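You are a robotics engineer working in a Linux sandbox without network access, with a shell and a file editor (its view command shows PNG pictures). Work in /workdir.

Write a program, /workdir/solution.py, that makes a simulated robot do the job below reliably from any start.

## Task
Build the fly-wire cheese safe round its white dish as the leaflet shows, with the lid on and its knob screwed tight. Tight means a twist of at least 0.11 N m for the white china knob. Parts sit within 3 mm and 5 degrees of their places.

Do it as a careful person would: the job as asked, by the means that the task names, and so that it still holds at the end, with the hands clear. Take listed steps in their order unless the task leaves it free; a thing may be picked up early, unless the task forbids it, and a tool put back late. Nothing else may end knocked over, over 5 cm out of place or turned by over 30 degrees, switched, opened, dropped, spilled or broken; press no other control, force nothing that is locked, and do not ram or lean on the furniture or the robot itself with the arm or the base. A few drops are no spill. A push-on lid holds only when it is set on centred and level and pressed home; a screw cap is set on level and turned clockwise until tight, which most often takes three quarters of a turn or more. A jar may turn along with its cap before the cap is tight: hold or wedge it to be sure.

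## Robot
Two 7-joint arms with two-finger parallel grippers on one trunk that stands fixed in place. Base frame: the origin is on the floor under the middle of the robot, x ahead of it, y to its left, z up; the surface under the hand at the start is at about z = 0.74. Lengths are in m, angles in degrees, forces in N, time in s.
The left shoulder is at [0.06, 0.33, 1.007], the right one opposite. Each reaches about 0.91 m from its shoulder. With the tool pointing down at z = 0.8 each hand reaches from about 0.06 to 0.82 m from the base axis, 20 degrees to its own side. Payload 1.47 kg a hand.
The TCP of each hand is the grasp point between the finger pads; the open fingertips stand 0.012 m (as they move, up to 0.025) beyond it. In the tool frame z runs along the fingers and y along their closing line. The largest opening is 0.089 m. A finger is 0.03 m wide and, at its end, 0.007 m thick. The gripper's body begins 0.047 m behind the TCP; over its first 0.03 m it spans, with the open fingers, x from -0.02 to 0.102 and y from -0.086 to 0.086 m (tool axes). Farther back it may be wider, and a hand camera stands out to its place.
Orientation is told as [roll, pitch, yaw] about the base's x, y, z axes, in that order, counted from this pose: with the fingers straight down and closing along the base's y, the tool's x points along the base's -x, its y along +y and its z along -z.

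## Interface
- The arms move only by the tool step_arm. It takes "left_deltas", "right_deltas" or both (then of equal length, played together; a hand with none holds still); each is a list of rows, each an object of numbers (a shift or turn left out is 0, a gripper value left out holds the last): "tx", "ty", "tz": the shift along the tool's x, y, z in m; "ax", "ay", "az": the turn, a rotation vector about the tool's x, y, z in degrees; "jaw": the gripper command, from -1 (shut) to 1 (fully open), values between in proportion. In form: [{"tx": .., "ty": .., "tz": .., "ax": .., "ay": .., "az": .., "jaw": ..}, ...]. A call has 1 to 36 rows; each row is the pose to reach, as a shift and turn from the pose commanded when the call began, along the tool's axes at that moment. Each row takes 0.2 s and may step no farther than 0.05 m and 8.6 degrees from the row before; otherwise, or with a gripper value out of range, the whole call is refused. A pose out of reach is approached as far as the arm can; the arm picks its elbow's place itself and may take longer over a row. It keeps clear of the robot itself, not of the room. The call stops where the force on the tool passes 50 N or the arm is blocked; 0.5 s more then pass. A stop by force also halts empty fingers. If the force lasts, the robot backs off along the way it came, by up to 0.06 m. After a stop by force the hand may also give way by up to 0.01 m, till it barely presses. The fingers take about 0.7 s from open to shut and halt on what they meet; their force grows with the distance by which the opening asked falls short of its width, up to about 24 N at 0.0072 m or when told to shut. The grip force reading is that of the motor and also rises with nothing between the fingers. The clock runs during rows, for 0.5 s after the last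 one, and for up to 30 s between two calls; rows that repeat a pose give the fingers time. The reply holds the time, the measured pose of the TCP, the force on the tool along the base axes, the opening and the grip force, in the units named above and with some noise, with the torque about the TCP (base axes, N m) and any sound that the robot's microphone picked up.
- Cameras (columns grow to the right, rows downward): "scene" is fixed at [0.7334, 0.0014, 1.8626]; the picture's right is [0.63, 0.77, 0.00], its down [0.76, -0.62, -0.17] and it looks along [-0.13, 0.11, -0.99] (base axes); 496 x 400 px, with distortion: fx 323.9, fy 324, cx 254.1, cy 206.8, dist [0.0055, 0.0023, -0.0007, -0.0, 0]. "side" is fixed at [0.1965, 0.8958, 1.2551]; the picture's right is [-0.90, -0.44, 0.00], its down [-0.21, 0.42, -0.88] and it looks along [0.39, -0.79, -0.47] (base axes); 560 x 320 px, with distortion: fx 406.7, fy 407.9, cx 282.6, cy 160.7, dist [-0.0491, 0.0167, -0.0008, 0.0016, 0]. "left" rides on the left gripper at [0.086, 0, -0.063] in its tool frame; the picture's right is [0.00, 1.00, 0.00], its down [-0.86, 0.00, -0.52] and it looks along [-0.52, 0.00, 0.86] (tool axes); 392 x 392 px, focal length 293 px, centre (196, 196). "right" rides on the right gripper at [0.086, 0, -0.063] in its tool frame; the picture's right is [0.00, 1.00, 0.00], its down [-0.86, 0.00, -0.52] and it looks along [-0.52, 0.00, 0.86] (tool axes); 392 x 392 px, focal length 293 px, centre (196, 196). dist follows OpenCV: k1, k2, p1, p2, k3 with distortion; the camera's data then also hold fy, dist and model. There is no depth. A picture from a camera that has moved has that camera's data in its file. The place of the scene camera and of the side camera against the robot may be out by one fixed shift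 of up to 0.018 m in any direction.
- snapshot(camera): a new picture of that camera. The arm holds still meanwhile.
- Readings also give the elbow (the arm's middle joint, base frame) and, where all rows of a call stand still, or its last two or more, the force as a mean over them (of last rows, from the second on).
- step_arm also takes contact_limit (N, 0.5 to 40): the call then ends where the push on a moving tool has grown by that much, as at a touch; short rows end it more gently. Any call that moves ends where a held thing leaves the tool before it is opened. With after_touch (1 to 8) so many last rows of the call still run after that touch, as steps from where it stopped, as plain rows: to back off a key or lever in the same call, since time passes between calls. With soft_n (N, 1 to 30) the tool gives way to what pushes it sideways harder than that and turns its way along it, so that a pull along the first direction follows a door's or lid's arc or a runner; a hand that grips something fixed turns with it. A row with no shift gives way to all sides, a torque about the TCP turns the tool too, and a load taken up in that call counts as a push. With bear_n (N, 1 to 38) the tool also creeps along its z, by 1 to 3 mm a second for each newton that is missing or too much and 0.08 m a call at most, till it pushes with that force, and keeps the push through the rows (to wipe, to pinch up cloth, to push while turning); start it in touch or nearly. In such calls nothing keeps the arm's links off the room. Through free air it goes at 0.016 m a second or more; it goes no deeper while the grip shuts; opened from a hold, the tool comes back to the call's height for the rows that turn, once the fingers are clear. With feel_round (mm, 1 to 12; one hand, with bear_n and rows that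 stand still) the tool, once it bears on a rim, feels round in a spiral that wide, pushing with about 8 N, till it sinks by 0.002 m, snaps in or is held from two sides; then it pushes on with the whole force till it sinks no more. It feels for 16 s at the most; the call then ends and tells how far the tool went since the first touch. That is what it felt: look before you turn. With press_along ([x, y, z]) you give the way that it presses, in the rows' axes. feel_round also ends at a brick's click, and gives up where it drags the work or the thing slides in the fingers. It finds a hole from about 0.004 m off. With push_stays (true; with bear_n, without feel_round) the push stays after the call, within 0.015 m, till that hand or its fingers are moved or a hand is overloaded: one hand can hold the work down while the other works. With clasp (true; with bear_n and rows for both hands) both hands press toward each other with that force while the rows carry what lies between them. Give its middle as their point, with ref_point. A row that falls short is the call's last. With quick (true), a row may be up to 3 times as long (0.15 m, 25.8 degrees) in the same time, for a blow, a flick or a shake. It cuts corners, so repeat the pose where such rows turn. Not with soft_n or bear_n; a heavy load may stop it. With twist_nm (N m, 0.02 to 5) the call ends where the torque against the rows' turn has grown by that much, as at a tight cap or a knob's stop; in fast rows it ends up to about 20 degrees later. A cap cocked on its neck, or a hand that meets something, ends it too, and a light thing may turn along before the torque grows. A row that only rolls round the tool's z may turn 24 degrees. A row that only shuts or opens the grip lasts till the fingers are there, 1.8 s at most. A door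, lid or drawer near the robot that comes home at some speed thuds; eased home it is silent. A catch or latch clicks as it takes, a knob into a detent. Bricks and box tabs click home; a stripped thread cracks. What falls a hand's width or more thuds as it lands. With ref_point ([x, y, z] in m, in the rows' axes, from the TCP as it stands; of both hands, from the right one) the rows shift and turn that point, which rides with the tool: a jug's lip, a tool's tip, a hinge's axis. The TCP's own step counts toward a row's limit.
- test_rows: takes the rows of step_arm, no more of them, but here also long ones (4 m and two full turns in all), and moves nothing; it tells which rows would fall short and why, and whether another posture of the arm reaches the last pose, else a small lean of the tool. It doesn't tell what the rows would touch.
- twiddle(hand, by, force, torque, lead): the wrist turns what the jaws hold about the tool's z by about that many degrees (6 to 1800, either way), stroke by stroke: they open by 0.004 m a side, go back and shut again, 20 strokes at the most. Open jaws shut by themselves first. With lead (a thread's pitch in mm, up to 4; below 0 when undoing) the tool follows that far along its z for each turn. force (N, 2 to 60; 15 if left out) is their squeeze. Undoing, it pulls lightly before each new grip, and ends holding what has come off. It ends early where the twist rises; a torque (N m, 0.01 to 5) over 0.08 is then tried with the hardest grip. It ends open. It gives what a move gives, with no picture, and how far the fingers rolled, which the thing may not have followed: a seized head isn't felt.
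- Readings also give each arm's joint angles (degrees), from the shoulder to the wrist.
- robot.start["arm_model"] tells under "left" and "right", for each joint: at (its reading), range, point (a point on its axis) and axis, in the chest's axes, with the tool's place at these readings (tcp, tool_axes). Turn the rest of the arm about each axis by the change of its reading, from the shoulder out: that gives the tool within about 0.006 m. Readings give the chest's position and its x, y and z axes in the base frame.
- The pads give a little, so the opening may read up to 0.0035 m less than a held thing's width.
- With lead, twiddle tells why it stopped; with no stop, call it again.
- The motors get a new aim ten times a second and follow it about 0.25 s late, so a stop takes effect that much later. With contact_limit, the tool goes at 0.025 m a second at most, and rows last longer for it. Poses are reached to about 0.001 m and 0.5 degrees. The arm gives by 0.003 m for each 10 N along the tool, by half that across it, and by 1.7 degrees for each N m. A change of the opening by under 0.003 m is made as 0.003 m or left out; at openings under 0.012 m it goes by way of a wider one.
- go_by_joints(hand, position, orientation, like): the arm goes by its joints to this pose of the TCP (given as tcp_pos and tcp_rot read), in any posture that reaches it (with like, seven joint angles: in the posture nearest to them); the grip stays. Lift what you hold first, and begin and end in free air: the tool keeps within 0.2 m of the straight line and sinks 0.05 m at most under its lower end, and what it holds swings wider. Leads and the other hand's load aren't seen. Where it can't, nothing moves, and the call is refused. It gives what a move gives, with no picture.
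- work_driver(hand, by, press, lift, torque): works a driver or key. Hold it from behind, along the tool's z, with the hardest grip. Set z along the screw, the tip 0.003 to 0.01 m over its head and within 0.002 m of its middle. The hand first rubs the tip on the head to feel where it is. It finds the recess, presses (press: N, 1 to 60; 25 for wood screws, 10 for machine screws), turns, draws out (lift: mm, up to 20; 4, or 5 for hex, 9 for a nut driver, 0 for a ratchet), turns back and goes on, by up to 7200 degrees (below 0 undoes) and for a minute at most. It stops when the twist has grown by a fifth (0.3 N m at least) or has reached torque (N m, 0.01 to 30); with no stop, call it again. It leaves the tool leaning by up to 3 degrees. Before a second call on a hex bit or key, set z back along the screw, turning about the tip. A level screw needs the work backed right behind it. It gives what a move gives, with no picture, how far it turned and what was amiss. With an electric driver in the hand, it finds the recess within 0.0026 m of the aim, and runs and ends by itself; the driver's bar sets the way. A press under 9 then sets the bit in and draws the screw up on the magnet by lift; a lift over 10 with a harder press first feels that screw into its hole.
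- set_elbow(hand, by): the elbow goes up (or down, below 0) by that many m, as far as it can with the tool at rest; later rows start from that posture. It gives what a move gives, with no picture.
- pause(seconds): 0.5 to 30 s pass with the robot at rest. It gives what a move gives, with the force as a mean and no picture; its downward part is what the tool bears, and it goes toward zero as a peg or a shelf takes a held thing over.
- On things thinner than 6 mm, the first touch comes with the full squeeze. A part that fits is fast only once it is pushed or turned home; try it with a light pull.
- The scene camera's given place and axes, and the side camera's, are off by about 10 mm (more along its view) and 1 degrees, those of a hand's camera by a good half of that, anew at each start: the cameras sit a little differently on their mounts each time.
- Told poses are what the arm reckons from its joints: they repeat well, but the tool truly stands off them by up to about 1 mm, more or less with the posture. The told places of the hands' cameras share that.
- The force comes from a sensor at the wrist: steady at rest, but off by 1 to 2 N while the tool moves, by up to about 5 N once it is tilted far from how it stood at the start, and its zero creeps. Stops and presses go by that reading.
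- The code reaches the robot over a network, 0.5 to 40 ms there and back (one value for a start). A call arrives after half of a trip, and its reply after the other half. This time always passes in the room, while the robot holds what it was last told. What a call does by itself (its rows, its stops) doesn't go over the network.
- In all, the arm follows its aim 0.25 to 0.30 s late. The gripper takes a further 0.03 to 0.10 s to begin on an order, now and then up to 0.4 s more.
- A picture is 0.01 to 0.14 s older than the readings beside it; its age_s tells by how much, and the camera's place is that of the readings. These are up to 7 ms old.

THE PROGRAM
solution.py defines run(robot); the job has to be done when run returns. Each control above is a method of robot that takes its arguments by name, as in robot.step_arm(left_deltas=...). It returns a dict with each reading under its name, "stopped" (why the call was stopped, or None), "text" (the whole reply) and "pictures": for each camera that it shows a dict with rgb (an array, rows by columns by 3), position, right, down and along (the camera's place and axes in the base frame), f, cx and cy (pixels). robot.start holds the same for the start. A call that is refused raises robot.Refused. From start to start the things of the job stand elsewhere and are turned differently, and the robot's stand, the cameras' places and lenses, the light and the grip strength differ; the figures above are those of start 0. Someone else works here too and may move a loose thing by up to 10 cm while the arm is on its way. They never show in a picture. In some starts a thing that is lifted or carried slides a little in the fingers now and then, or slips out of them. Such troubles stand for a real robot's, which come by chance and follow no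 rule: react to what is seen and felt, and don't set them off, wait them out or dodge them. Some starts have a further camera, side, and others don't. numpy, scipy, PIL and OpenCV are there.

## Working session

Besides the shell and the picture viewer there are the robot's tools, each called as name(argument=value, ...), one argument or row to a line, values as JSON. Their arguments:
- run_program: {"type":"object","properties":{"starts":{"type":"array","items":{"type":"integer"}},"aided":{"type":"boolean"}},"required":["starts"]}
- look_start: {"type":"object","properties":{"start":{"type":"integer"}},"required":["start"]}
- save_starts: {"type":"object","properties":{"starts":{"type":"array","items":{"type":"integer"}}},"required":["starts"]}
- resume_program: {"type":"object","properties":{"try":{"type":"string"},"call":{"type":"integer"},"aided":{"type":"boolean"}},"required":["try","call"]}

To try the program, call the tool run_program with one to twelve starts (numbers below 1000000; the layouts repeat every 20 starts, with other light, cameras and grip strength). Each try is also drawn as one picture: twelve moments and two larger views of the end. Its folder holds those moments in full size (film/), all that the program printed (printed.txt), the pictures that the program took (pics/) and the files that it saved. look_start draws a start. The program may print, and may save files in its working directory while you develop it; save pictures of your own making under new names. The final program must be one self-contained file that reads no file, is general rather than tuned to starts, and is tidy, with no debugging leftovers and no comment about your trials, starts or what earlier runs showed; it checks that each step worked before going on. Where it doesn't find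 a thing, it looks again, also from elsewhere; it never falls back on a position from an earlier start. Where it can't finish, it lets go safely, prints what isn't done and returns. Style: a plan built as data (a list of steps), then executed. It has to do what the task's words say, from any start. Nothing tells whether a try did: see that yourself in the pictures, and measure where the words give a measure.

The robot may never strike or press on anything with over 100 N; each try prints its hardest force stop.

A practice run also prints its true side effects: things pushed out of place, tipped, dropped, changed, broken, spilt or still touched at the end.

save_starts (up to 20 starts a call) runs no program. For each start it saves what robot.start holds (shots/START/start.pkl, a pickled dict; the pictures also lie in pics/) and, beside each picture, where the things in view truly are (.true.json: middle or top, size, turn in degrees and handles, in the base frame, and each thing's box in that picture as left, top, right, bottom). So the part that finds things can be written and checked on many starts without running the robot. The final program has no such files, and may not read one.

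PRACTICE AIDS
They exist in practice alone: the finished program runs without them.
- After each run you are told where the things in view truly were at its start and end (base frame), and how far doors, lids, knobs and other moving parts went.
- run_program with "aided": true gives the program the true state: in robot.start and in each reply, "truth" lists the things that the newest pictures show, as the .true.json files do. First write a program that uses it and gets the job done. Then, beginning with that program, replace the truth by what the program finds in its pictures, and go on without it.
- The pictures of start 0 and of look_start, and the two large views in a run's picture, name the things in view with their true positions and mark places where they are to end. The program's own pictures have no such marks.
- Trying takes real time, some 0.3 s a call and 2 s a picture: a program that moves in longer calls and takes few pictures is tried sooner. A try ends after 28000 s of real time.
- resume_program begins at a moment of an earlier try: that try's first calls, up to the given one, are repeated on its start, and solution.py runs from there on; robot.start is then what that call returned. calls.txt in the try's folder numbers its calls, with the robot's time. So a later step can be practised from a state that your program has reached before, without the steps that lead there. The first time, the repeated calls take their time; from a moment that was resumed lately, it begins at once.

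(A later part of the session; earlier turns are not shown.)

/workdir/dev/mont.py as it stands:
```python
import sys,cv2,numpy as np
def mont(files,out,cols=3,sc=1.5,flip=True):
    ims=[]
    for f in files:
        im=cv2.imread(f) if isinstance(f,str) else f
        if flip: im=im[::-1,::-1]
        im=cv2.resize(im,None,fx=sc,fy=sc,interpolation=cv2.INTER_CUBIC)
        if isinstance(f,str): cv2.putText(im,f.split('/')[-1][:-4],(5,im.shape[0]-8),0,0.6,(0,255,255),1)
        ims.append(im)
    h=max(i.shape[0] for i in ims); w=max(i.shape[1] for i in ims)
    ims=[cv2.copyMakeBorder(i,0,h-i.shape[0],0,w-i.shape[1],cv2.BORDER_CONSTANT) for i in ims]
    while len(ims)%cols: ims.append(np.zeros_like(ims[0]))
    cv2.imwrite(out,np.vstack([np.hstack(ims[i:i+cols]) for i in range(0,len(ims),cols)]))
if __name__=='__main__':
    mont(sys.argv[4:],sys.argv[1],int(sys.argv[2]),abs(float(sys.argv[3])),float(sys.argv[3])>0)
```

```bash
cd /workdir; cat src/20_vision.py src/40_geometry.py; cat dev/lib.py
```

```text
# ------------------------------------------------------------------------------------- pictures

class Picture:
    """A picture with its camera. `tool` and `opening` are given for the camera of a hand."""

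    def __init__(self, data, camera=None, tool=None, opening=None):
        self.rgb, self.tool, self.opening = np.asarray(data["rgb"]), tool, opening
        self.focal = np.array([data["f"], data.get("fy", data["f"])])
        self.centre = np.array([data["cx"], data["cy"]]) - 0.5
        self.lens = np.array(data.get("dist", np.zeros(5)), float)
        self.camera = told_camera(data) if camera is None else camera
        colours = cv2.cvtColor(self.rgb.astype(np.float32), cv2.COLOR_RGB2YCrCb) * np.float32([1, 2, 2])
        self.colours = cv2.GaussianBlur(colours, (0, 0), 0.7)
        steps = np.linalg.norm(self.colours[1:] - self.colours[:-1], axis=2)
        self.grain = max(1.0, float(np.median(steps)))

    def pixels(self, seen):
        """Where points given in the camera's frame show."""
        x, y = np.moveaxis(seen[..., :2] / np.maximum(seen[..., 2:], 1e-3), -1, 0)
        if self.lens.any():
            k1, k2, p1, p2, _ = self.lens
            r2 = np.minimum(x * x + y * y, 1.5)
            grow = 1 + k1 * r2 + k2 * r2 * r2
            x, y = (x * grow + 2 * p1 * x * y + p2 * (r2 + 2 * x * x),
                    y * grow + 2 * p2 * x * y + p1 * (r2 + 2 * y * y))
        return np.stack([x, y], -1) * self.focal + self.centre

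    def project(self, points):
        return self.pixels(carry(inverse(self.camera), points))

    def inside(self, pixels, border=2):
        return ((pixels > border) & (pixels < np.array(self.rgb.shape[1::-1]) - 1 - border)).all(-1)

    def fingers(self):
        """The fingers in this picture, as (shape, pose) pairs."""
        return [] if self.tool is None else [(finger_shape(self.opening), self.tool)]

    def steepness(self, pixels, normals, reach):
        """How fast the colour changes across lines, at half pixels out to `reach` on both sides."""
        offsets = np.arange(-reach - 1, reach + 1.25, 0.5)
        line = pixels[:, None] + normals[:, None] * offsets[:, None]
        along = (normals[:, ::-1] * (-1, 1))[:, None]
        runs = sum(sample(self.colours, line + k * along, cv2.INTER_CUBIC) for k in (-1.2, 0, 1.2)) / 3
        return offsets[1:-1], np.linalg.norm(runs[:, 2:] - runs[:, :-2], axis=2) / self.grain


def told_camera(data):
    camera = pose(*data["position"])
    camera[:3, :3] = Rotation.from_matrix(np.array([data["right"], data["down"], data["along"]]).T).as_matrix()
    return camera


def sample(image, pixels, way=cv2.INTER_LINEAR):
    pixels = np.clip(pixels, -1e4, 1e4).astype(np.float32)
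    return cv2.remap(image, pixels[..., 0], pixels[..., 1], way, borderMode=cv2.BORDER_REPLICATE)


def hidden(points, eye, things):
    """Which points lie behind the blocks of (shape, pose) pairs."""
    covered = np.zeros(len(points), bool)
    for shape, place in things:
        back = inverse(place)
        start = carry(back, points)
        way = carry(back, eye) - start
        way = np.where(np.abs(way) < 1e-9, 1e-9, way)[:, None]
        middle, half = shape.blocks[:, 0] - start[:, None], shape.blocks[:, 1] - 0.0006
        a, b = (middle - half) / way, (middle + half) / way
        enter, leave = np.minimum(a, b).max(2), np.maximum(a, b).min(2)
        covered |= ((leave > np.maximum(enter, 0)) & (enter < 1)).any(1)
    return covered


class Fit:
    """Fits shapes to the edges in pictures.

    `layout(x)` gives a (picture, camera, shape, pose) row for each sight, and `doubt` tells how far
    each entry of x may be from zero. `cover` lists other (shape, pose) pairs that may hide something.
    """

    def __init__(self, layout, doubt, cover=(), search=True):
        self.layout, self.doubt, self.cover = layout, np.array(doubt, float), list(cover)
        self.x = np.zeros(len(self.doubt))
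        self.support, self.count, self.shares = 0.0, 0, []
        self.error = self.doubt.copy()
        for width in (1.0, 0.35) if search else ():
            self.scan(width)
        for reach in (3.0, 2.0, 1.5, 1.5):
            self.refine(reach)

    def lines(self):
        """The lines in view: picture, pixels, normals and how far each entry of x moves them."""
        rows = self.layout(self.x)
        steps = [self.layout(self.x + step) for step in np.diag(self.doubt * 1e-3)]
        for i, (picture, camera, shape, place) in enumerate(rows):
            points, ways = shape.outline(carry(inverse(place), camera[:3, 3]), picture.focal[0])
            things = [(s, p) for other, _, s, p in rows if other is picture] + self.cover + picture.fingers()
            if shape.rounding:
                shown = ~hidden(carry(place, points), camera[:3, 3], things)
                points, ways = points[shown], ways[shown]
            seen = inverse(camera) @ place
            shown = picture.inside(picture.pixels(carry(seen, points)), 3)
            points, ways = points[shown], ways[shown]
            pixels = picture.pixels(carry(seen, points))
            normals = unit(picture.pixels(carry(seen, points + 1e-4 * ways)) - pixels)[:, ::-1] * (-1, 1)
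            moved = [picture.pixels(carry(inverse(step[i][1]) @ step[i][3], points)) for step in steps]
            yield picture, pixels, normals, np.array([((m - pixels) * normals).sum(1) for m in moved]).T * 1e3

    def scan(self, width):
        """Tries many values of x at once and keeps the one that lays most lines on edges."""
        lines = [line for line in self.lines() if len(line[1])]
        if not lines:
            return
        slopes = np.concatenate([line[3] for line in lines]).astype(np.float32)
        reach = int(np.clip(2.5 * width * np.percentile(np.linalg.norm(slopes, axis=1), 90), 3, 60))
        steep = np.concatenate([p.steepness(pixels, normals, reach)[1] for p, pixels, normals, _ in lines])
        steep = np.pad(steep / (steep + 4), ((0, 0), (1, 1)), constant_values=0.2).astype(np.float32)
        pick = np.arange(0, len(steep), 1 + len(steep) // 400)
        random, now = np.random.default_rng(0), self.x / self.doubt
        best = np.zeros((1, len(now)))
        for size, blur in ((1.0, 0.05), (0.4, 0.03), (0.15, 0.015), (0.05, 0.005), (0.02, 0.002)):
            tries = random.normal(size=(4000, len(now))) * size * width + best[random.integers(len(best), size=4000)]
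            tries = np.concatenate([best, tries]).astype(np.float32)
            soft = cv2.GaussianBlur(steep[pick], (0, 1), max(0.6, 2 * blur * reach), sigmaY=0.01)
            index = np.clip(np.rint(2 * (tries @ slopes[pick].T + reach) + 2), 0, steep.shape[1] - 1).astype(int)
            score = soft[np.arange(len(pick)), index].mean(1) - 0.002 * ((tries + now) ** 2).sum(1)
            best = tries[np.argsort(-score)[:25]]
        self.x = self.x + best[0] * self.doubt

    def refine(self, reach):
        """Moves the lines onto the nearest edges, by robust least squares."""
        slopes, misses, found, owner = [], [], [], []
        for i, (picture, pixels, normals, slope) in enumerate(self.lines()):
            if len(pixels):
                offsets, steep = picture.steepness(pixels, normals, reach)
                left, middle, right = steep[:, :-2], steep[:, 1:-1], steep[:, 2:]
                worth = np.sqrt(middle) * np.exp(-(offsets[1:-1] / (reach + 0.5)) ** 2) * (middle >= right) * (middle > left)
                at = np.arange(len(pixels)), worth.argmax(1)
                a, b, c = left[at], middle[at], right[at]
                misses.append(offsets[1:-1][at[1]] + np.clip(0.25 * (a - c) / np.minimum(a - 2 * b + c, -1e-6), -0.5, 0.5))
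                found.append(np.clip((b - 1.3) / 2, 0, 1) * (worth[at] > 0))
                slopes.append(slope)
                owner.append(np.full(len(pixels), i))
        if not slopes:
            return
        slopes, misses, found, owner = map(np.concatenate, (slopes, misses, found, owner))
        now, step = self.x / self.doubt, np.zeros(len(self.x))
        for _ in range(6):
            weights = 2 * found / (1 + ((misses - slopes @ step) / (0.25 * reach)) ** 2)
            normal = slopes.T @ (weights[:, None] * slopes) + np.eye(len(step))
            step = np.linalg.solve(normal, slopes.T @ (weights * misses) - now)
        self.x = self.x + step * self.doubt
        self.error = np.sqrt(np.diag(np.linalg.inv(normal))) * self.doubt
        good = found * (np.abs(misses - slopes @ step) < 0.8)
        self.support, self.count = good.mean(), len(good)
        self.shares = [(good[owner == i].sum() / max(1, (owner == i).sum()), (owner == i).sum())
                       for i in range(len(self.layout(self.x)))]
# --------------------------------------------------------------------------- reach and clearance

SHOULDERS = {"left": np.array([0.06, 0.33, 1.007]), "right": np.array([0.06, -0.33, 1.007])}
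SENSES = {"left": np.array([-1, 1, -1, 1, -1, 1, -1]), "right": np.ones(7)}
LINKS = [(0, 0, 0), (0, 0, 0.293), (0.0525, 0, 0), (-0.0775, 0, 0.3425), (0, 0, 0), (-0.076, 0, 0.097), (0, 0, 0.15)]
DOWN = np.diag([-1.0, 1.0, -1.0, 1.0])
MOUNT = pose(0.086, 0, -0.063, 90, 0, -31.15)


def turns(axis, angles):
    """The 4 x 4 matrices of turns about one axis."""
    cos, sin = np.cos(np.radians(angles)), np.sin(np.radians(angles))
    i, j = (axis + 1) % 3, (axis + 2) % 3
    out = np.tile(np.eye(4), (len(cos), 1, 1))
    out[:, i, i] = out[:, j, j] = cos
    out[:, j, i], out[:, i, j] = sin, -sin
    return out


def link_frames(side, joints):
    """The frame at the end of each link for rows of joint angles; the last one is the tool's."""
    frames = [pose(*SHOULDERS[side])]
    for i, angles in enumerate((np.atleast_2d(joints) * SENSES[side]).T):
        frames.append(frames[-1] @ turns(2 - i % 2, angles) @ pose(*LINKS[i]))
    return frames[1:-1] + [frames[-1] @ pose(yaw=180)]


def solve(side, tools):
    """Elbow-up joint angles for poses of the tool, and the reach to spare (below 0: out of reach)."""
    tools = np.reshape(tools, (-1, 4, 4))
    along = tools[:, :3, 2]
    flange = tools[:, :3, 3] - (LINKS[5][2] + LINKS[6][2]) * along - SHOULDERS[side]
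    upper, fore = np.hypot(LINKS[2][0], LINKS[1][2]), np.hypot(LINKS[3][0], LINKS[3][2])
    forearm = unit(flange * (1, 1, 0))
    for _ in range(14):
        wrist = flange + LINKS[5][0] * unit(forearm - (forearm * along).sum(1, keepdims=True) * along)
        span = np.linalg.norm(wrist, axis=1)
        heading, slope = np.arctan2(wrist[:, 1], wrist[:, 0]), np.arccos(wrist[:, 2] / span)
        bends = [np.arccos(np.clip((a * a + span * span - b * b) / (2 * a * span), -1, 1))
                 for a, b in ((upper, fore), (fore, upper))]
        lift = slope - bends[0] - np.arctan2(LINKS[2][0], LINKS[1][2])
        dip = slope + bends[1] - np.arctan2(LINKS[3][0], LINKS[3][2])
        before, forearm = forearm, np.c_[np.sin(dip) * np.cos(heading), np.sin(dip) * np.sin(heading), np.cos(dip)]
    joints = np.degrees(np.c_[heading, lift, 0 * lift, dip - lift, np.zeros((len(tools), 3))])
    rest = (turns(2, joints[:, 0]) @ turns(1, np.degrees(dip))).transpose(0, 2, 1) @ tools
    joints[:, 4:] = np.degrees(np.c_[np.arctan2(rest[:, 1, 2], rest[:, 0, 2]), np.arccos(np.clip(rest[:, 2, 2], -1, 1)),
                                     np.arctan2(-rest[:, 2, 1], rest[:, 2, 0])])
    within = ((np.abs(joints) < (100, 100, 1, 165, 100, 150, 160)).all(1) & (joints[:, 5] > 20)
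              & (np.linalg.norm(forearm - before, axis=1) < 0.01))
    return joints * SENSES[side], np.where(within, upper + fore - span, -1.0)


def strain(joints, spare):
    """A cost for postures near the arm's limits."""
    limits = np.maximum(np.abs(joints) - (70, 70, 0, 140, 30, 120, 130), 0).sum(1) + np.maximum(40 - joints[:, 5], 0)
    return limits / 40 + np.maximum(0.03 - spare, 0) / 0.02


def hand_balls(opening):
    """Balls (x, y, z, radius) that fill the hand and its camera, in the tool's frame."""
    tip, half = fingertip(opening), opening / 2
    balls = [(0, 0, -0.09, 0.04), (0, 0, -0.13, 0.045), (0, 0, -0.18, 0.05), (0, 0, -0.235, 0.055),
             (0.088, 0, -0.08, 0.028), (0.085, 0, -0.12, 0.018), (0.06, 0, -0.145, 0.02)]
    for sign in (-1, 1):
        balls += [(x, sign * (half + 0.0035), tip - z, 0.0035) for x in (-0.0125, 0, 0.0125) for z in (0.0035, 0.013, 0.026)]
        balls += [(x, sign * (half + 0.008), tip - z, 0.008) for x in (-0.008, 0.008) for z in (0.026, 0.04)]
        balls += [(0, sign * (half + 0.018), tip - 0.058, 0.018), (0, sign * (half / 2 + 0.035), -0.068, 0.025)]
    return np.array(balls)


def part_balls(shape):
    """Small balls along the edges of a shape's blocks."""
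    points = []
    for middle, half in shape.blocks:
        grid = np.array(list(product(*[spread(-h, h, 0.012) for h in half])))
        points.append(middle + grid[np.isclose(np.abs(grid), half).sum(1) >= 2])
    return np.c_[np.concatenate(points), np.zeros(sum(map(len, points)))]


def arm_balls(side, joints, riders):
    """The middles and radii of balls that fill the arm, and of `riders` on its tool, for rows of joint angles."""
    frames = link_frames(side, joints)
    shoulder, elbow, wrist, flange = (frames[i][:, :3, 3] for i in (0, 2, 3, 5))
    links = [a + (b - a) * t for a, b in ((shoulder, elbow), (elbow, wrist)) for t in (0.35, 0.7, 1.0)] + [flange]
    riding = riders[:, :3] @ frames[6][:, :3, :3].transpose(0, 2, 1) + frames[6][:, None, :3, 3]
    return np.concatenate([np.stack(links, 1), riding], 1), np.r_[[0.085] * 6, 0.05, riders[:, 3]]


class Obstacles:
    """The blocks of (shape, pose) pairs."""

    def __init__(self, things):
        blocks = [(inverse(place @ pose(*middle)), half) for shape, place in things for middle, half in shape.blocks]
        self.backs = np.array([back[:3] for back, _ in blocks], np.float32).reshape(-1, 3, 4)
        self.halves = np.array([half for _, half in blocks], np.float32).reshape(-1, 3)

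    def gaps(self, middles, radii):
        """The least gap to any block for each row of balls."""
        points = middles.astype(np.float32)
        least = np.full(points.shape[:2], 1.0, np.float32)
        for back, half in zip(self.backs, self.halves):
            over = np.abs(points @ back[:, :3].T + back[:, 3]) - half
            outside = np.maximum(over, 0)
            least = np.minimum(least, np.sqrt(np.einsum("ijk,ijk->ij", outside, outside)) + np.minimum(over.max(2), 0))
        return (least - radii).min(1)


def between(a, b, shares):
    """Poses on the straight way from a to b."""
    turn = Rotation.from_matrix(a[:3, :3].T @ b[:3, :3]).as_rotvec()
    out = np.tile(np.eye(4), (len(shares), 1, 1))
    out[:, :3, :3] = a[:3, :3] @ Rotation.from_rotvec(np.outer(shares, turn)).as_matrix()
    out[:, :3, 3] = a[:3, 3] + np.outer(shares, b[:3, 3] - a[:3, 3])
    return out


def raised(side, tool, by):
    """The tool's pose lifted, and drawn toward the shoulder as far as its reach asks."""
    inward = unit((SHOULDERS[side] - tool[:3, 3]) * (1, 1, 0))
    tries = np.array([shifted(tool, by * UP + step * inward) for step in np.arange(0, 0.2, 0.005)])
    return tries[np.argmax(solve(side, tries)[1] > 0.008)]


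def view_pose(mount, target, distance, heading, slant):
    """The tool's pose for a look at a point, from the side of `heading`, `slant` off the vertical."""
    return pose(*target, heading, slant) @ pose(0, 0, distance, -90, 0, 180) @ inverse(mount)


import glob,pickle,json,sys,time
for _f in sorted(glob.glob('/workdir/src/*.py')): exec(compile(open(_f).read(),_f,'exec'))
from mont import mont
np.set_printoptions(precision=4,suppress=True,linewidth=170)
DOWN_=np.diag([-1.,1,-1,1])
def tool_of(r,side):
    ro,pi,ya=r[side+'_tcp_rot']; return pose(*r[side+'_tcp_pos'],ya,pi,ro)@DOWN_
MOUNT0=pose(0.092,0,-0.073,90,0,-31.15)
def oldpic(f,mount=MOUNT0):
    r=pickle.load(open('/workdir/runs/'+f+'.pkl','rb')); side=list(r['pictures'])[0]; t=tool_of(r['last'],side)
    return Picture(r['pictures'][side],t@mount,t,r['last'][side+'_opening'])
def startpic(s,side,mount=MOUNT0):
    r=pickle.load(open(f'/workdir/shots/{s}/start.pkl','rb'))
    if side in('scene','side'): return Picture(r['pictures'][side])
    t=tool_of(r,side); return Picture(r['pictures'][side],t@mount,t,r[side+'_opening'])
def draw(fit,S=3,crop=True,gamma=0.75,size=620):
    ims={}
    for pic,px,n,_ in fit.lines():
        if id(pic) not in ims: ims[id(pic)]=[cv2.resize((255*(pic.rgb[:,:,::-1]/255.)**gamma).astype(np.uint8),None,fx=S,fy=S,interpolation=cv2.INTER_CUBIC),[]]
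        im,al=ims[id(pic)]; al+=list(px)
        for p in px: cv2.circle(im,tuple(int(v) for v in np.round((p+.5)*S-.5)),1,(0,0,255),-1)
    out=[]
    for im,al in ims.values():
        if crop and al:
            lo=np.maximum((np.min(al,0)-12)*S,0).astype(int); hi=((np.max(al,0)+12)*S).astype(int); im=im[lo[1]:hi[1],lo[0]:hi[0]]
        f=min(1,size/max(im.shape)); out.append(cv2.resize(im,None,fx=f,fy=f,interpolation=cv2.INTER_AREA))
    return out
def sheet(ims,out='/workdir/pics/a.png',cols=4,H=480):
    rows=[]
    for i in range(0,len(ims),cols):
        r=np.zeros((H,cols*H,3),np.uint8)
        for j,im in enumerate(ims[i:i+cols]):
            s=H/max(im.shape[:2]); im=cv2.resize(im,None,fx=s,fy=s,interpolation=cv2.INTER_AREA)[:H,:H]; r[:im.shape[0],j*H:j*H+im.shape[1]]=im
        rows.append(r)
    cv2.imwrite(out,np.vstack(rows))
```

```bash
cd /workdir; cat dev/explib.py dev/exphead.py; cat dev/pr.sh; cat solution.py | head -150; cat shots/3/pics/000_scene.true.json | head -c 3500
```

```text
import numpy as np, cv2, pickle, time
from scipy.spatial.transform import Rotation as Rot
np.set_printoptions(precision=4,suppress=True,linewidth=160)
R0=np.diag([-1.,1.,-1.])
def rpy(r,p,y): return Rot.from_euler('xyz',[r,p,y],degrees=True).as_matrix()@R0
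def torpy(R): return Rot.from_matrix(R@R0).as_euler('xyz',degrees=True)
def Rz(a): a=np.radians(a); c,s=np.cos(a),np.sin(a); return np.array([[c,-s,0],[s,c,0],[0,0,1.]])
def Ry(a): a=np.radians(a); c,s=np.cos(a),np.sin(a); return np.array([[c,0,s],[0,1,0],[-s,0,c]])
def SH(side): return np.array([0.06,0.33 if side=='left' else -0.33,1.007])
def fk(side,q):
    s=-1 if side=='left' else 1
    R=Rz(s*q[0])@Ry(q[1]); p=SH(side)+R@[0,0,.293]; R=R@Rz(s*q[2]); e=p+R@[.0525,0,0]; R=R@Ry(q[3])
    w=e+R@[-.0775,0,.3425]; R=R@Rz(s*q[4])@Ry(q[5]); f=w+R@[-.076,0,.097]; R=R@Rz(s*q[6])
    return f+R@[0,0,.15],R@np.diag([-1.,-1,1]),e,w
def ik(side,p,R):
    s=-1 if side=='left' else 1
    S=SH(side); z=R[:,2]; o=np.array(p)-0.247*z-S
    a=np.array([o[0],o[1],0.]); a/=np.linalg.norm(a)
    l1=np.hypot(.293,.0525); l2=np.hypot(.0775,.3425)
    for i in range(12):
        u=a-(a@z)*z; u/=np.linalg.norm(u); w=o-0.076*u
        az=np.arctan2(w[1],w[0]); r=np.hypot(w[0],w[1]); d=np.linalg.norm(w); dd=min(d,l1+l2-1e-6)
        t=np.arctan2(r,w[2]); t1=t-np.arccos((l1*l1+dd*dd-l2*l2)/(2*l1*dd)); t2=t+np.arccos((l2*l2+dd*dd-l1*l1)/(2*l2*dd))
        q2=t1-np.arctan2(.0525,.293); f=t2+np.arctan2(.0775,.3425)
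        a=np.array([np.sin(f)*np.cos(az),np.sin(f)*np.sin(az),np.cos(f)])
    M=Rz(np.degrees(az))@Ry(np.degrees(f)); zl=M.T@z
    q5=np.degrees(np.arctan2(zl[1],zl[0])); q6=np.degrees(np.arccos(zl[2]))
    M=M@Rz(q5)@Ry(q6); x=M.T@(-R[:,0]); q7=np.degrees(np.arctan2(x[1],x[0]))
    return np.array([s*np.degrees(az),np.degrees(q2),0,np.degrees(f-q2),s*q5,q6,s*q7]), l1+l2-d
class Arm:
    def __init__(s,robot,side):
        s.robot=robot; s.side=side; s.take(robot.start); s.sync()
    def take(s,r):
        s.r=r; s.p=np.array(r[s.side+'_tcp_pos']); s.R=rpy(*r[s.side+'_tcp_rot']); s.q=np.array(r[s.side+'_joint angles'])
        s.F=np.array(r[s.side+'_contact_force']); s.T=np.array(r[s.side+'_wrist_torque']); s.w=r[s.side+'_opening']
    def sync(s): s.cp=s.p.copy(); s.cR=s.R.copy()
    def say(s,tag):
        r=s.r; extra=[l for l in r['text'].split('\n') if not l.startswith(('time','left_','right_','chest','left joints allow','right joints allow','stops so far','hardest'))]
        print(f"{tag} t={r['time']} p={s.p} rot={r[s.side+'_tcp_rot']} F={s.F} T={s.T} w={s.w} g={r[s.side+'_finger_force']}",*extra)
    def rows(s,p,R,step=0.04,astep=8.0,jaw=None):
        d=s.cR.T@(np.array(p)-s.cp); rv=Rot.from_matrix(s.cR.T@R).as_rotvec(degrees=True)
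        n=int(max(1,np.ceil(np.linalg.norm(d)/step),np.ceil(np.linalg.norm(rv)/astep)))
        out=[]
        for i in range(1,n+1):
            a=d*i/n; b=rv*i/n
            row=dict(tx=a[0],ty=a[1],tz=a[2],ax=b[0],ay=b[1],az=b[2])
            if jaw is not None: row['jaw']=jaw
            out.append({k:float(v) for k,v in row.items()})
        return out
    def go(s,p=None,R=None,step=0.04,astep=8.0,jaw=None,hold=0,**kw):
        if R is None: R=s.cR
        if p is None: p=s.cp
        rows=s.rows(p,R,step,astep,jaw); rows+= [rows[-1]]*hold
        r=s.robot.step_arm(**{s.side+'_deltas':rows},**kw); s.take(r)
        if r['stopped'] or np.linalg.norm(s.p-p)>0.004 or 'bear_n' in kw:
            s.say('STOP/short'); s.sync()
            if r['stopped'] and 'blocked' in r['stopped']: raise RuntimeError('blocked')
        else: s.cp=np.array(p,float); s.cR=R
        return r
    def by(s,d,**kw): return s.go(s.cp+np.array(d),**kw)
    def grip(s,w): return s.go(jaw=float(np.clip(w/0.0887*2-1,-1,1)),hold=1)
    def jump(s,p,R):
        q,m=ik(s.side,p,R); t=s.r['time']
        if m<0.002 or abs(q[6])>172: print('NOREACH',q,m); return None
        r=s.robot.go_by_joints(hand=s.side,position=[float(v) for v in p],orientation=[float(v) for v in torpy(R)],like=[float(v) for v in q]); s.take(r)
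        s.cp=np.array(p,float); s.cR=R
        if r['stopped']: s.say('JUMPSTOP'); raise RuntimeError('stop')
        if np.abs(s.q-q).max()>3 or np.linalg.norm(s.p-p)>0.001: print('jump',round(r['time']-t,1),s.q,s.q-q,s.p-p)
        return r
    def snap(s,name):
        r=s.robot.snapshot(camera=s.side); pic=r['pictures'][s.side]; r['last']={k:v for k,v in s.r.items() if k!='truth'}
        cv2.imwrite(name+'.png',pic['rgb'][:,:,::-1]); pickle.dump(r,open(name+'.pkl','wb'))
        return pic
    def view(s,target,dist,yaw=0,pitch=0,roll=0):
        R=rpy(roll,pitch,yaw); along=R@np.array([-0.517,0,0.856]); cam=np.array(target)-along*dist
        return cam-R@np.array([0.086,0,-0.063]),R
def thing(robot,name):
    return [t for t in robot.start['truth'] if name in t['name']]
def ang(a): return np.array([np.cos(np.radians(a)),np.sin(np.radians(a)),0])
B=np.array([0.49867,-0.05625,0]); BY=-101.97
def T(A):
    t=np.eye(4); t[:3,:3]=A.R; t[:3,3]=A.p; return t
def pic(A,name):
    A.take(A.robot.pause(seconds=0.5)); return Picture(A.snap(name),T(A)@MOUNT[A.side],T(A),A.w)
def lookat(A,c,name,d=0.25,yaw=None,pitch=-10):
    P,M=A.view(c,d,yaw=yaw,pitch=pitch); assert A.jump(P,M); return pic(A,name)
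def fit(ps,shape,p0,d=[.003,.003,.0005,2,1e-3,1e-3]):
    f=Fit(lambda x:[(p,p.camera,SHAPES[shape],p0@pose(*x)) for p in ps],d); P=p0@pose(*f.x)
    print('  fit',shape,P[:3,3],round(yaw_of(P),2),f.x[4:],round(f.support,2),f.count); return P
def feel(A,n=8,mm=3):
    A.take(A.robot.step_arm(**{A.side+'_deltas':[{}]*8},bear_n=n,feel_round=mm)); A.sync(); A.say('feel')

DOWN_=np.diag([-1.,1,-1,1])
def goT(A,t,**k): return A.go(t[:3,3],t[:3,:3],**k)
def inhand(A,p,shape,H,d=[.004,.0002,.001,.2,1,.2],piv=0.09):
    f=Fit(lambda x:[(p,p.camera,SHAPES[shape],p.tool@H@pose(0,0,piv)@pose(*x)@pose(0,0,-piv))],d)
    print('  inhand',f.x*[1e3,1e3,1e3,1,1,1],round(f.support,2)); return H@pose(0,0,piv)@pose(*f.x)@pose(0,0,-piv)
#!/bin/bash
d=$(ls -d /workdir/runs/${1}* | tail -1)
sed 's/stopped in row \([0-9]*\).*/STOP row \1/' $d/printed.txt | grep -v '^STOP/short' | cut -c1-${2:-260}
"""Builds the fly-wire cheese safe: dish, four posts, four panels, top frame, lid and knob.

Things are found by their colours and then measured by fitting their edges to the pictures of the
hand cameras. Grips and ways are chosen for reach and clearance. Lengths are in m, angles in degrees.
"""
from itertools import product

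import cv2
import numpy as np
from scipy.spatial.transform import Rotation

TABLE = 0.74
UP = np.array([0.0, 0.0, 1.0])


class Trouble(Exception):
    """A step has not worked."""


# ---------------------------------------------------------------------------------------- poses

def pose(x=0.0, y=0.0, z=0.0, yaw=0.0, pitch=0.0, roll=0.0):
    """The 4 x 4 matrix of a shift and of turns about x, y and z."""
    (cy, cp, cr), (sy, sp, sr) = (f(np.radians([yaw, pitch, roll])) for f in (np.cos, np.sin))
    return np.array([[cy * cp, cy * sp * sr - sy * cr, cy * sp * cr + sy * sr, x],
                     [sy * cp, sy * sp * sr + cy * cr, sy * sp * cr - cy * sr, y],
                     [-sp, cp * sr, cp * cr, z],
                     [0.0, 0.0, 0.0, 1.0]])


def inverse(m):
    out = np.eye(4)
    out[:3, :3] = m[:3, :3].T
    out[:3, 3] = -m[:3, :3].T @ m[:3, 3]
    return out


def carry(m, points):
    return np.asarray(points) @ m[:3, :3].T + m[:3, 3]


def shifted(m, by):
    out = m.copy()
    out[:3, 3] += by
    return out


def unit(v):
    return v / np.maximum(np.linalg.norm(v, axis=-1, keepdims=True), 1e-12)


def yaw_of(m):
    return np.degrees(np.arctan2(m[1, 0], m[0, 0]))


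def lean_of(m):
    return np.degrees(np.arccos(np.clip(m[2, 2], -1, 1)))


def apart(a, b):
    """The distance and the angle between two poses."""
    cosine = (np.trace(a[:3, :3].T @ b[:3, :3]) - 1) / 2
    return np.linalg.norm(a[:3, 3] - b[:3, 3]), np.degrees(np.arccos(np.clip(cosine, -1, 1)))


def spread(low, high, step):
    return np.linspace(low, high, max(2, int(np.ceil(abs(high - low) / step)) + 1))


# --------------------------------------------------------------------------------------- shapes

def rectangle(hx, hy, x=0.0, y=0.0):
    return [(x + hx, y + hy), (x - hx, y + hy), (x - hx, y - hy), (x + hx, y - hy)]


def circle(radius, sides, x=0.0, y=0.0):
    radius /= np.cos(np.pi / sides)
    return [(x + radius * np.cos(a), y + radius * np.sin(a)) for a in np.arange(sides) * 2 * np.pi / sides]


class Shape:
    """What a camera sees of a thing (edges and round flanks) and the blocks that it fills."""

    def __init__(self, spacing=0.004, rounding=0.0004):
        self.spacing, self.rounding = spacing, rounding
        self.edges = np.zeros((0, 4, 3))
        self.flanks = np.zeros((0, 4))
        self.blocks = np.zeros((0, 2, 3))

    def edge(self, a, b, face, other):
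        """An edge between two faces, each given as its normal times its width."""
        a, b = np.array(a, float), np.array(b, float)
        length = np.linalg.norm(b - a)
        count = max(1, int(round((length - 0.002) / self.spacing)))
        rows = [[a + (b - a) * (0.5 + ((i + 0.5) / count - 0.5) * (1 - 0.002 / length)), unit(b - a), face, other]
                for i in range(count)]
        self.edges = np.concatenate([self.edges, rows])
        return self

    def prism(self, outline, low, high, parts="top", brim=0.02):
        """Edges of an upright prism; a clockwise outline makes a hole."""
        corners = np.c_[outline, np.zeros(len(outline))]
        sides = np.roll(corners, -1, 0) - corners
        normals = unit(np.cross(sides, UP))
        for i, (corner, side, normal) in enumerate(zip(corners, sides, normals)):
            if "top" in parts:
                self.edge(corner + high * UP, corner + side + high * UP, brim * UP, normal * (high - low))
            if "foot" in parts:
                self.edge(corner + low * UP, corner + side + low * UP, -brim * UP, normal * (high - low))
            if "sides" in parts and np.cross(sides[i - 1], side)[2] > 0:
                self.edge(corner + low * UP, corner + high * UP, normal * np.linalg.norm(side),
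                          normals[i - 1] * np.linalg.norm(sides[i - 1]))
        return self

    def flank(self, profile):
        """A surface of revolution from (radius, height) points, foot first."""
        rows = []
        for (r0, z0), (r1, z1) in zip(profile, profile[1:]):
            count = max(1, int(np.hypot(r1 - r0, z1 - z0) / 0.0015))
            rows += [[r0 + (r1 - r0) * t, z0 + (z1 - z0) * t, *unit(np.array([z1 - z0, r0 - r1]))]
                     for t in (np.arange(count) + 0.5) / count]
        self.flanks = np.concatenate([self.flanks, rows])
        return self

    def block(self, hx, hy, low, high, x=0.0, y=0.0):
        self.blocks = np.concatenate([self.blocks, [[[x, y, (low + high) / 2], [hx, hy, (high - low) / 2]]]])
        return self

    def outline(self, eye, focal):
        """Points and directions of the lines that show to an eye given in the shape's frame."""
        point, along, face, other = self.edges.transpose(1, 0, 2)
        view = unit(eye - point)
        slant = np.linalg.norm(np.cross(along, view), axis=1)
        scale = focal / np.linalg.norm(eye - point, axis=1) / np.maximum(slant, 0.05)
        widths = np.array([(face * view).sum(1), (other * view).sum(1)]) * scale
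        shown = (widths > 2.5).any(0) & ~((widths > 0.5) & (widths < 2.5)).any(0) & (slant > 0.15)
        corner = unit(face) + unit(other)
        across = unit(np.cross(along, view))
        across *= np.sign((across * corner).sum(1, keepdims=True))
        bulge = np.where((widths > 0).all(0)[:, None], unit(corner), across)
        points, ways = [(point + self.rounding * (bulge - corner))[shown]], [along[shown]]
        radius, height, out, up = self.flanks.T
        cosine = (radius - up * (eye[2] - height) / np.maximum(out, 1e-6)) / max(np.hypot(*eye[:2]), 1e-6)
        for sign in (-1, 1):
            angle = np.arctan2(eye[1], eye[0]) + sign * np.arccos(np.clip(cosine, -1, 1))
            point = np.c_[radius * np.cos(angle), radius * np.sin(angle), height]
            normal = np.c_[out * np.cos(angle), out * np.sin(angle), up]
            points.append(point[np.abs(cosine) < 1])
            ways.append(unit(np.cross(normal, eye - point))[np.abs(cosine) < 1])
        return np.concatenate(points), np.concatenate(ways)
{"time_s": 0.0, "things": [{"name": "oak safe base", "centre": [0.499, -0.056, 0.751], "size": [0.18, 0.18, 0.022], "yaw": -102.0, "tilt": 0, "foot_top_z": [0.74, 0.762], "box": [179, 175, 262, 256]}, {"name": "grooved corner post", "centre": [0.449, 0.254, 0.811], "size": [0.02, 0.02, 0.131], "yaw": -87.0, "tilt": 0, "foot_top_z": [0.746, 0.877], "box": [337, 176, 355, 198]}, {"name": "fly-wire panel", "centre": [0.649, 0.222, 0.798], "size": [0.133, 0.006, 0.104], "yaw": -114.0, "tilt": 0, "foot_top_z": [0.746, 0.85], "box": [308, 254, 370, 284]}, {"name": "grooved corner post", "centre": [0.451, 0.2, 0.811], "size": [0.02, 0.02, 0.131], "yaw": 3.0, "tilt": 0, "foot_top_z": [0.746, 0.877], "box": [317, 177, 332, 198]}, {"name": "fly-wire panel",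 "centre": [0.691, 0.203, 0.798], "size": [0.133, 0.006, 0.104], "yaw": -114.0, "tilt": 0, "foot_top_z": [0.746, 0.85], "box": [302, 272, 363, 301]}, {"name": "grooved corner post", "centre": [0.454, 0.146, 0.811], "size": [0.02, 0.02, 0.131], "yaw": -87.0, "tilt": 0, "foot_top_z": [0.746, 0.877], "box": [296, 178, 309, 200]}, {"name": "fly-wire panel", "centre": [0.733, 0.185, 0.798], "size": [0.133, 0.006, 0.104], "yaw": -114.0, "tilt": 0, "foot_top_z": [0.746, 0.85], "box": [294, 291, 356, 320]}, {"name": "grooved corner post", "centre": [0.457, 0.092, 0.811], "size": [0.02, 0.02, 0.131], "yaw": -177.0, "tilt": 0, "foot_top_z": [0.746, 0.877], "box": [275, 179, 286, 201]}, {"name": "fly-wire panel", "centre": [0.775, 0.166, 0.798], "size": [0.133, 0.006, 0.104], "yaw": -114.0, "tilt": 0, "foot_top_z": [0.746, 0.85], "box": [288, 311, 349, 338]}, {"name": "white cheese dish", "centre": [0.502, 0.393, 0.754], "size": [0.094, 0.092, 0.029], "yaw": -31.0, "tilt": 0, "foot_top_z": [0.74, 0.769], "box": [380, 195, 417, 230]}, {"name": "square top frame", "centre": [0.52, -0.262, 0.747], "size": [0.17, 0.17, 0.014], "yaw": -90.0, "tilt": 0, "foot_top_z": [0.74, 0.754], "box": [105, 192, 177, 258]}, {"name": "green safe lid", "centre": [0.723, -0.242, 0.759], "size": [0.15, 0.15, 0.039], "yaw": 163.0, "tilt": 0, "foot_top_z": [0.74, 0.779], "box": [103, 266, 184, 345]}, {"name": "white china knob", "centre": [0.553, -0.441, 0.754], "size": [0.032, 0.032, 0.029], "yaw": -10.0, "tilt": 0, "foot_top_z": [0.74, 0.769], "box": [61, 230, 77, 243]}, {"name": "post rack", "centre": [0.453, 0.173, 0.751], "size": [0.2, 0.06, 0.022], "yaw": -87.0, "tilt": 0, "foot_top_z": [0.74, 0.762], "box": [271, 183, 350, 211]}, {"name": "panel rack", "centre": [0.712, 0.194, 0.75], "size": [0.16,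 0.17, 0.02], "yaw": -114.0, "tilt": 0, "foot_top_z": [0.74, 0.76], "box": [280, 253, 366, 346]}]}
```

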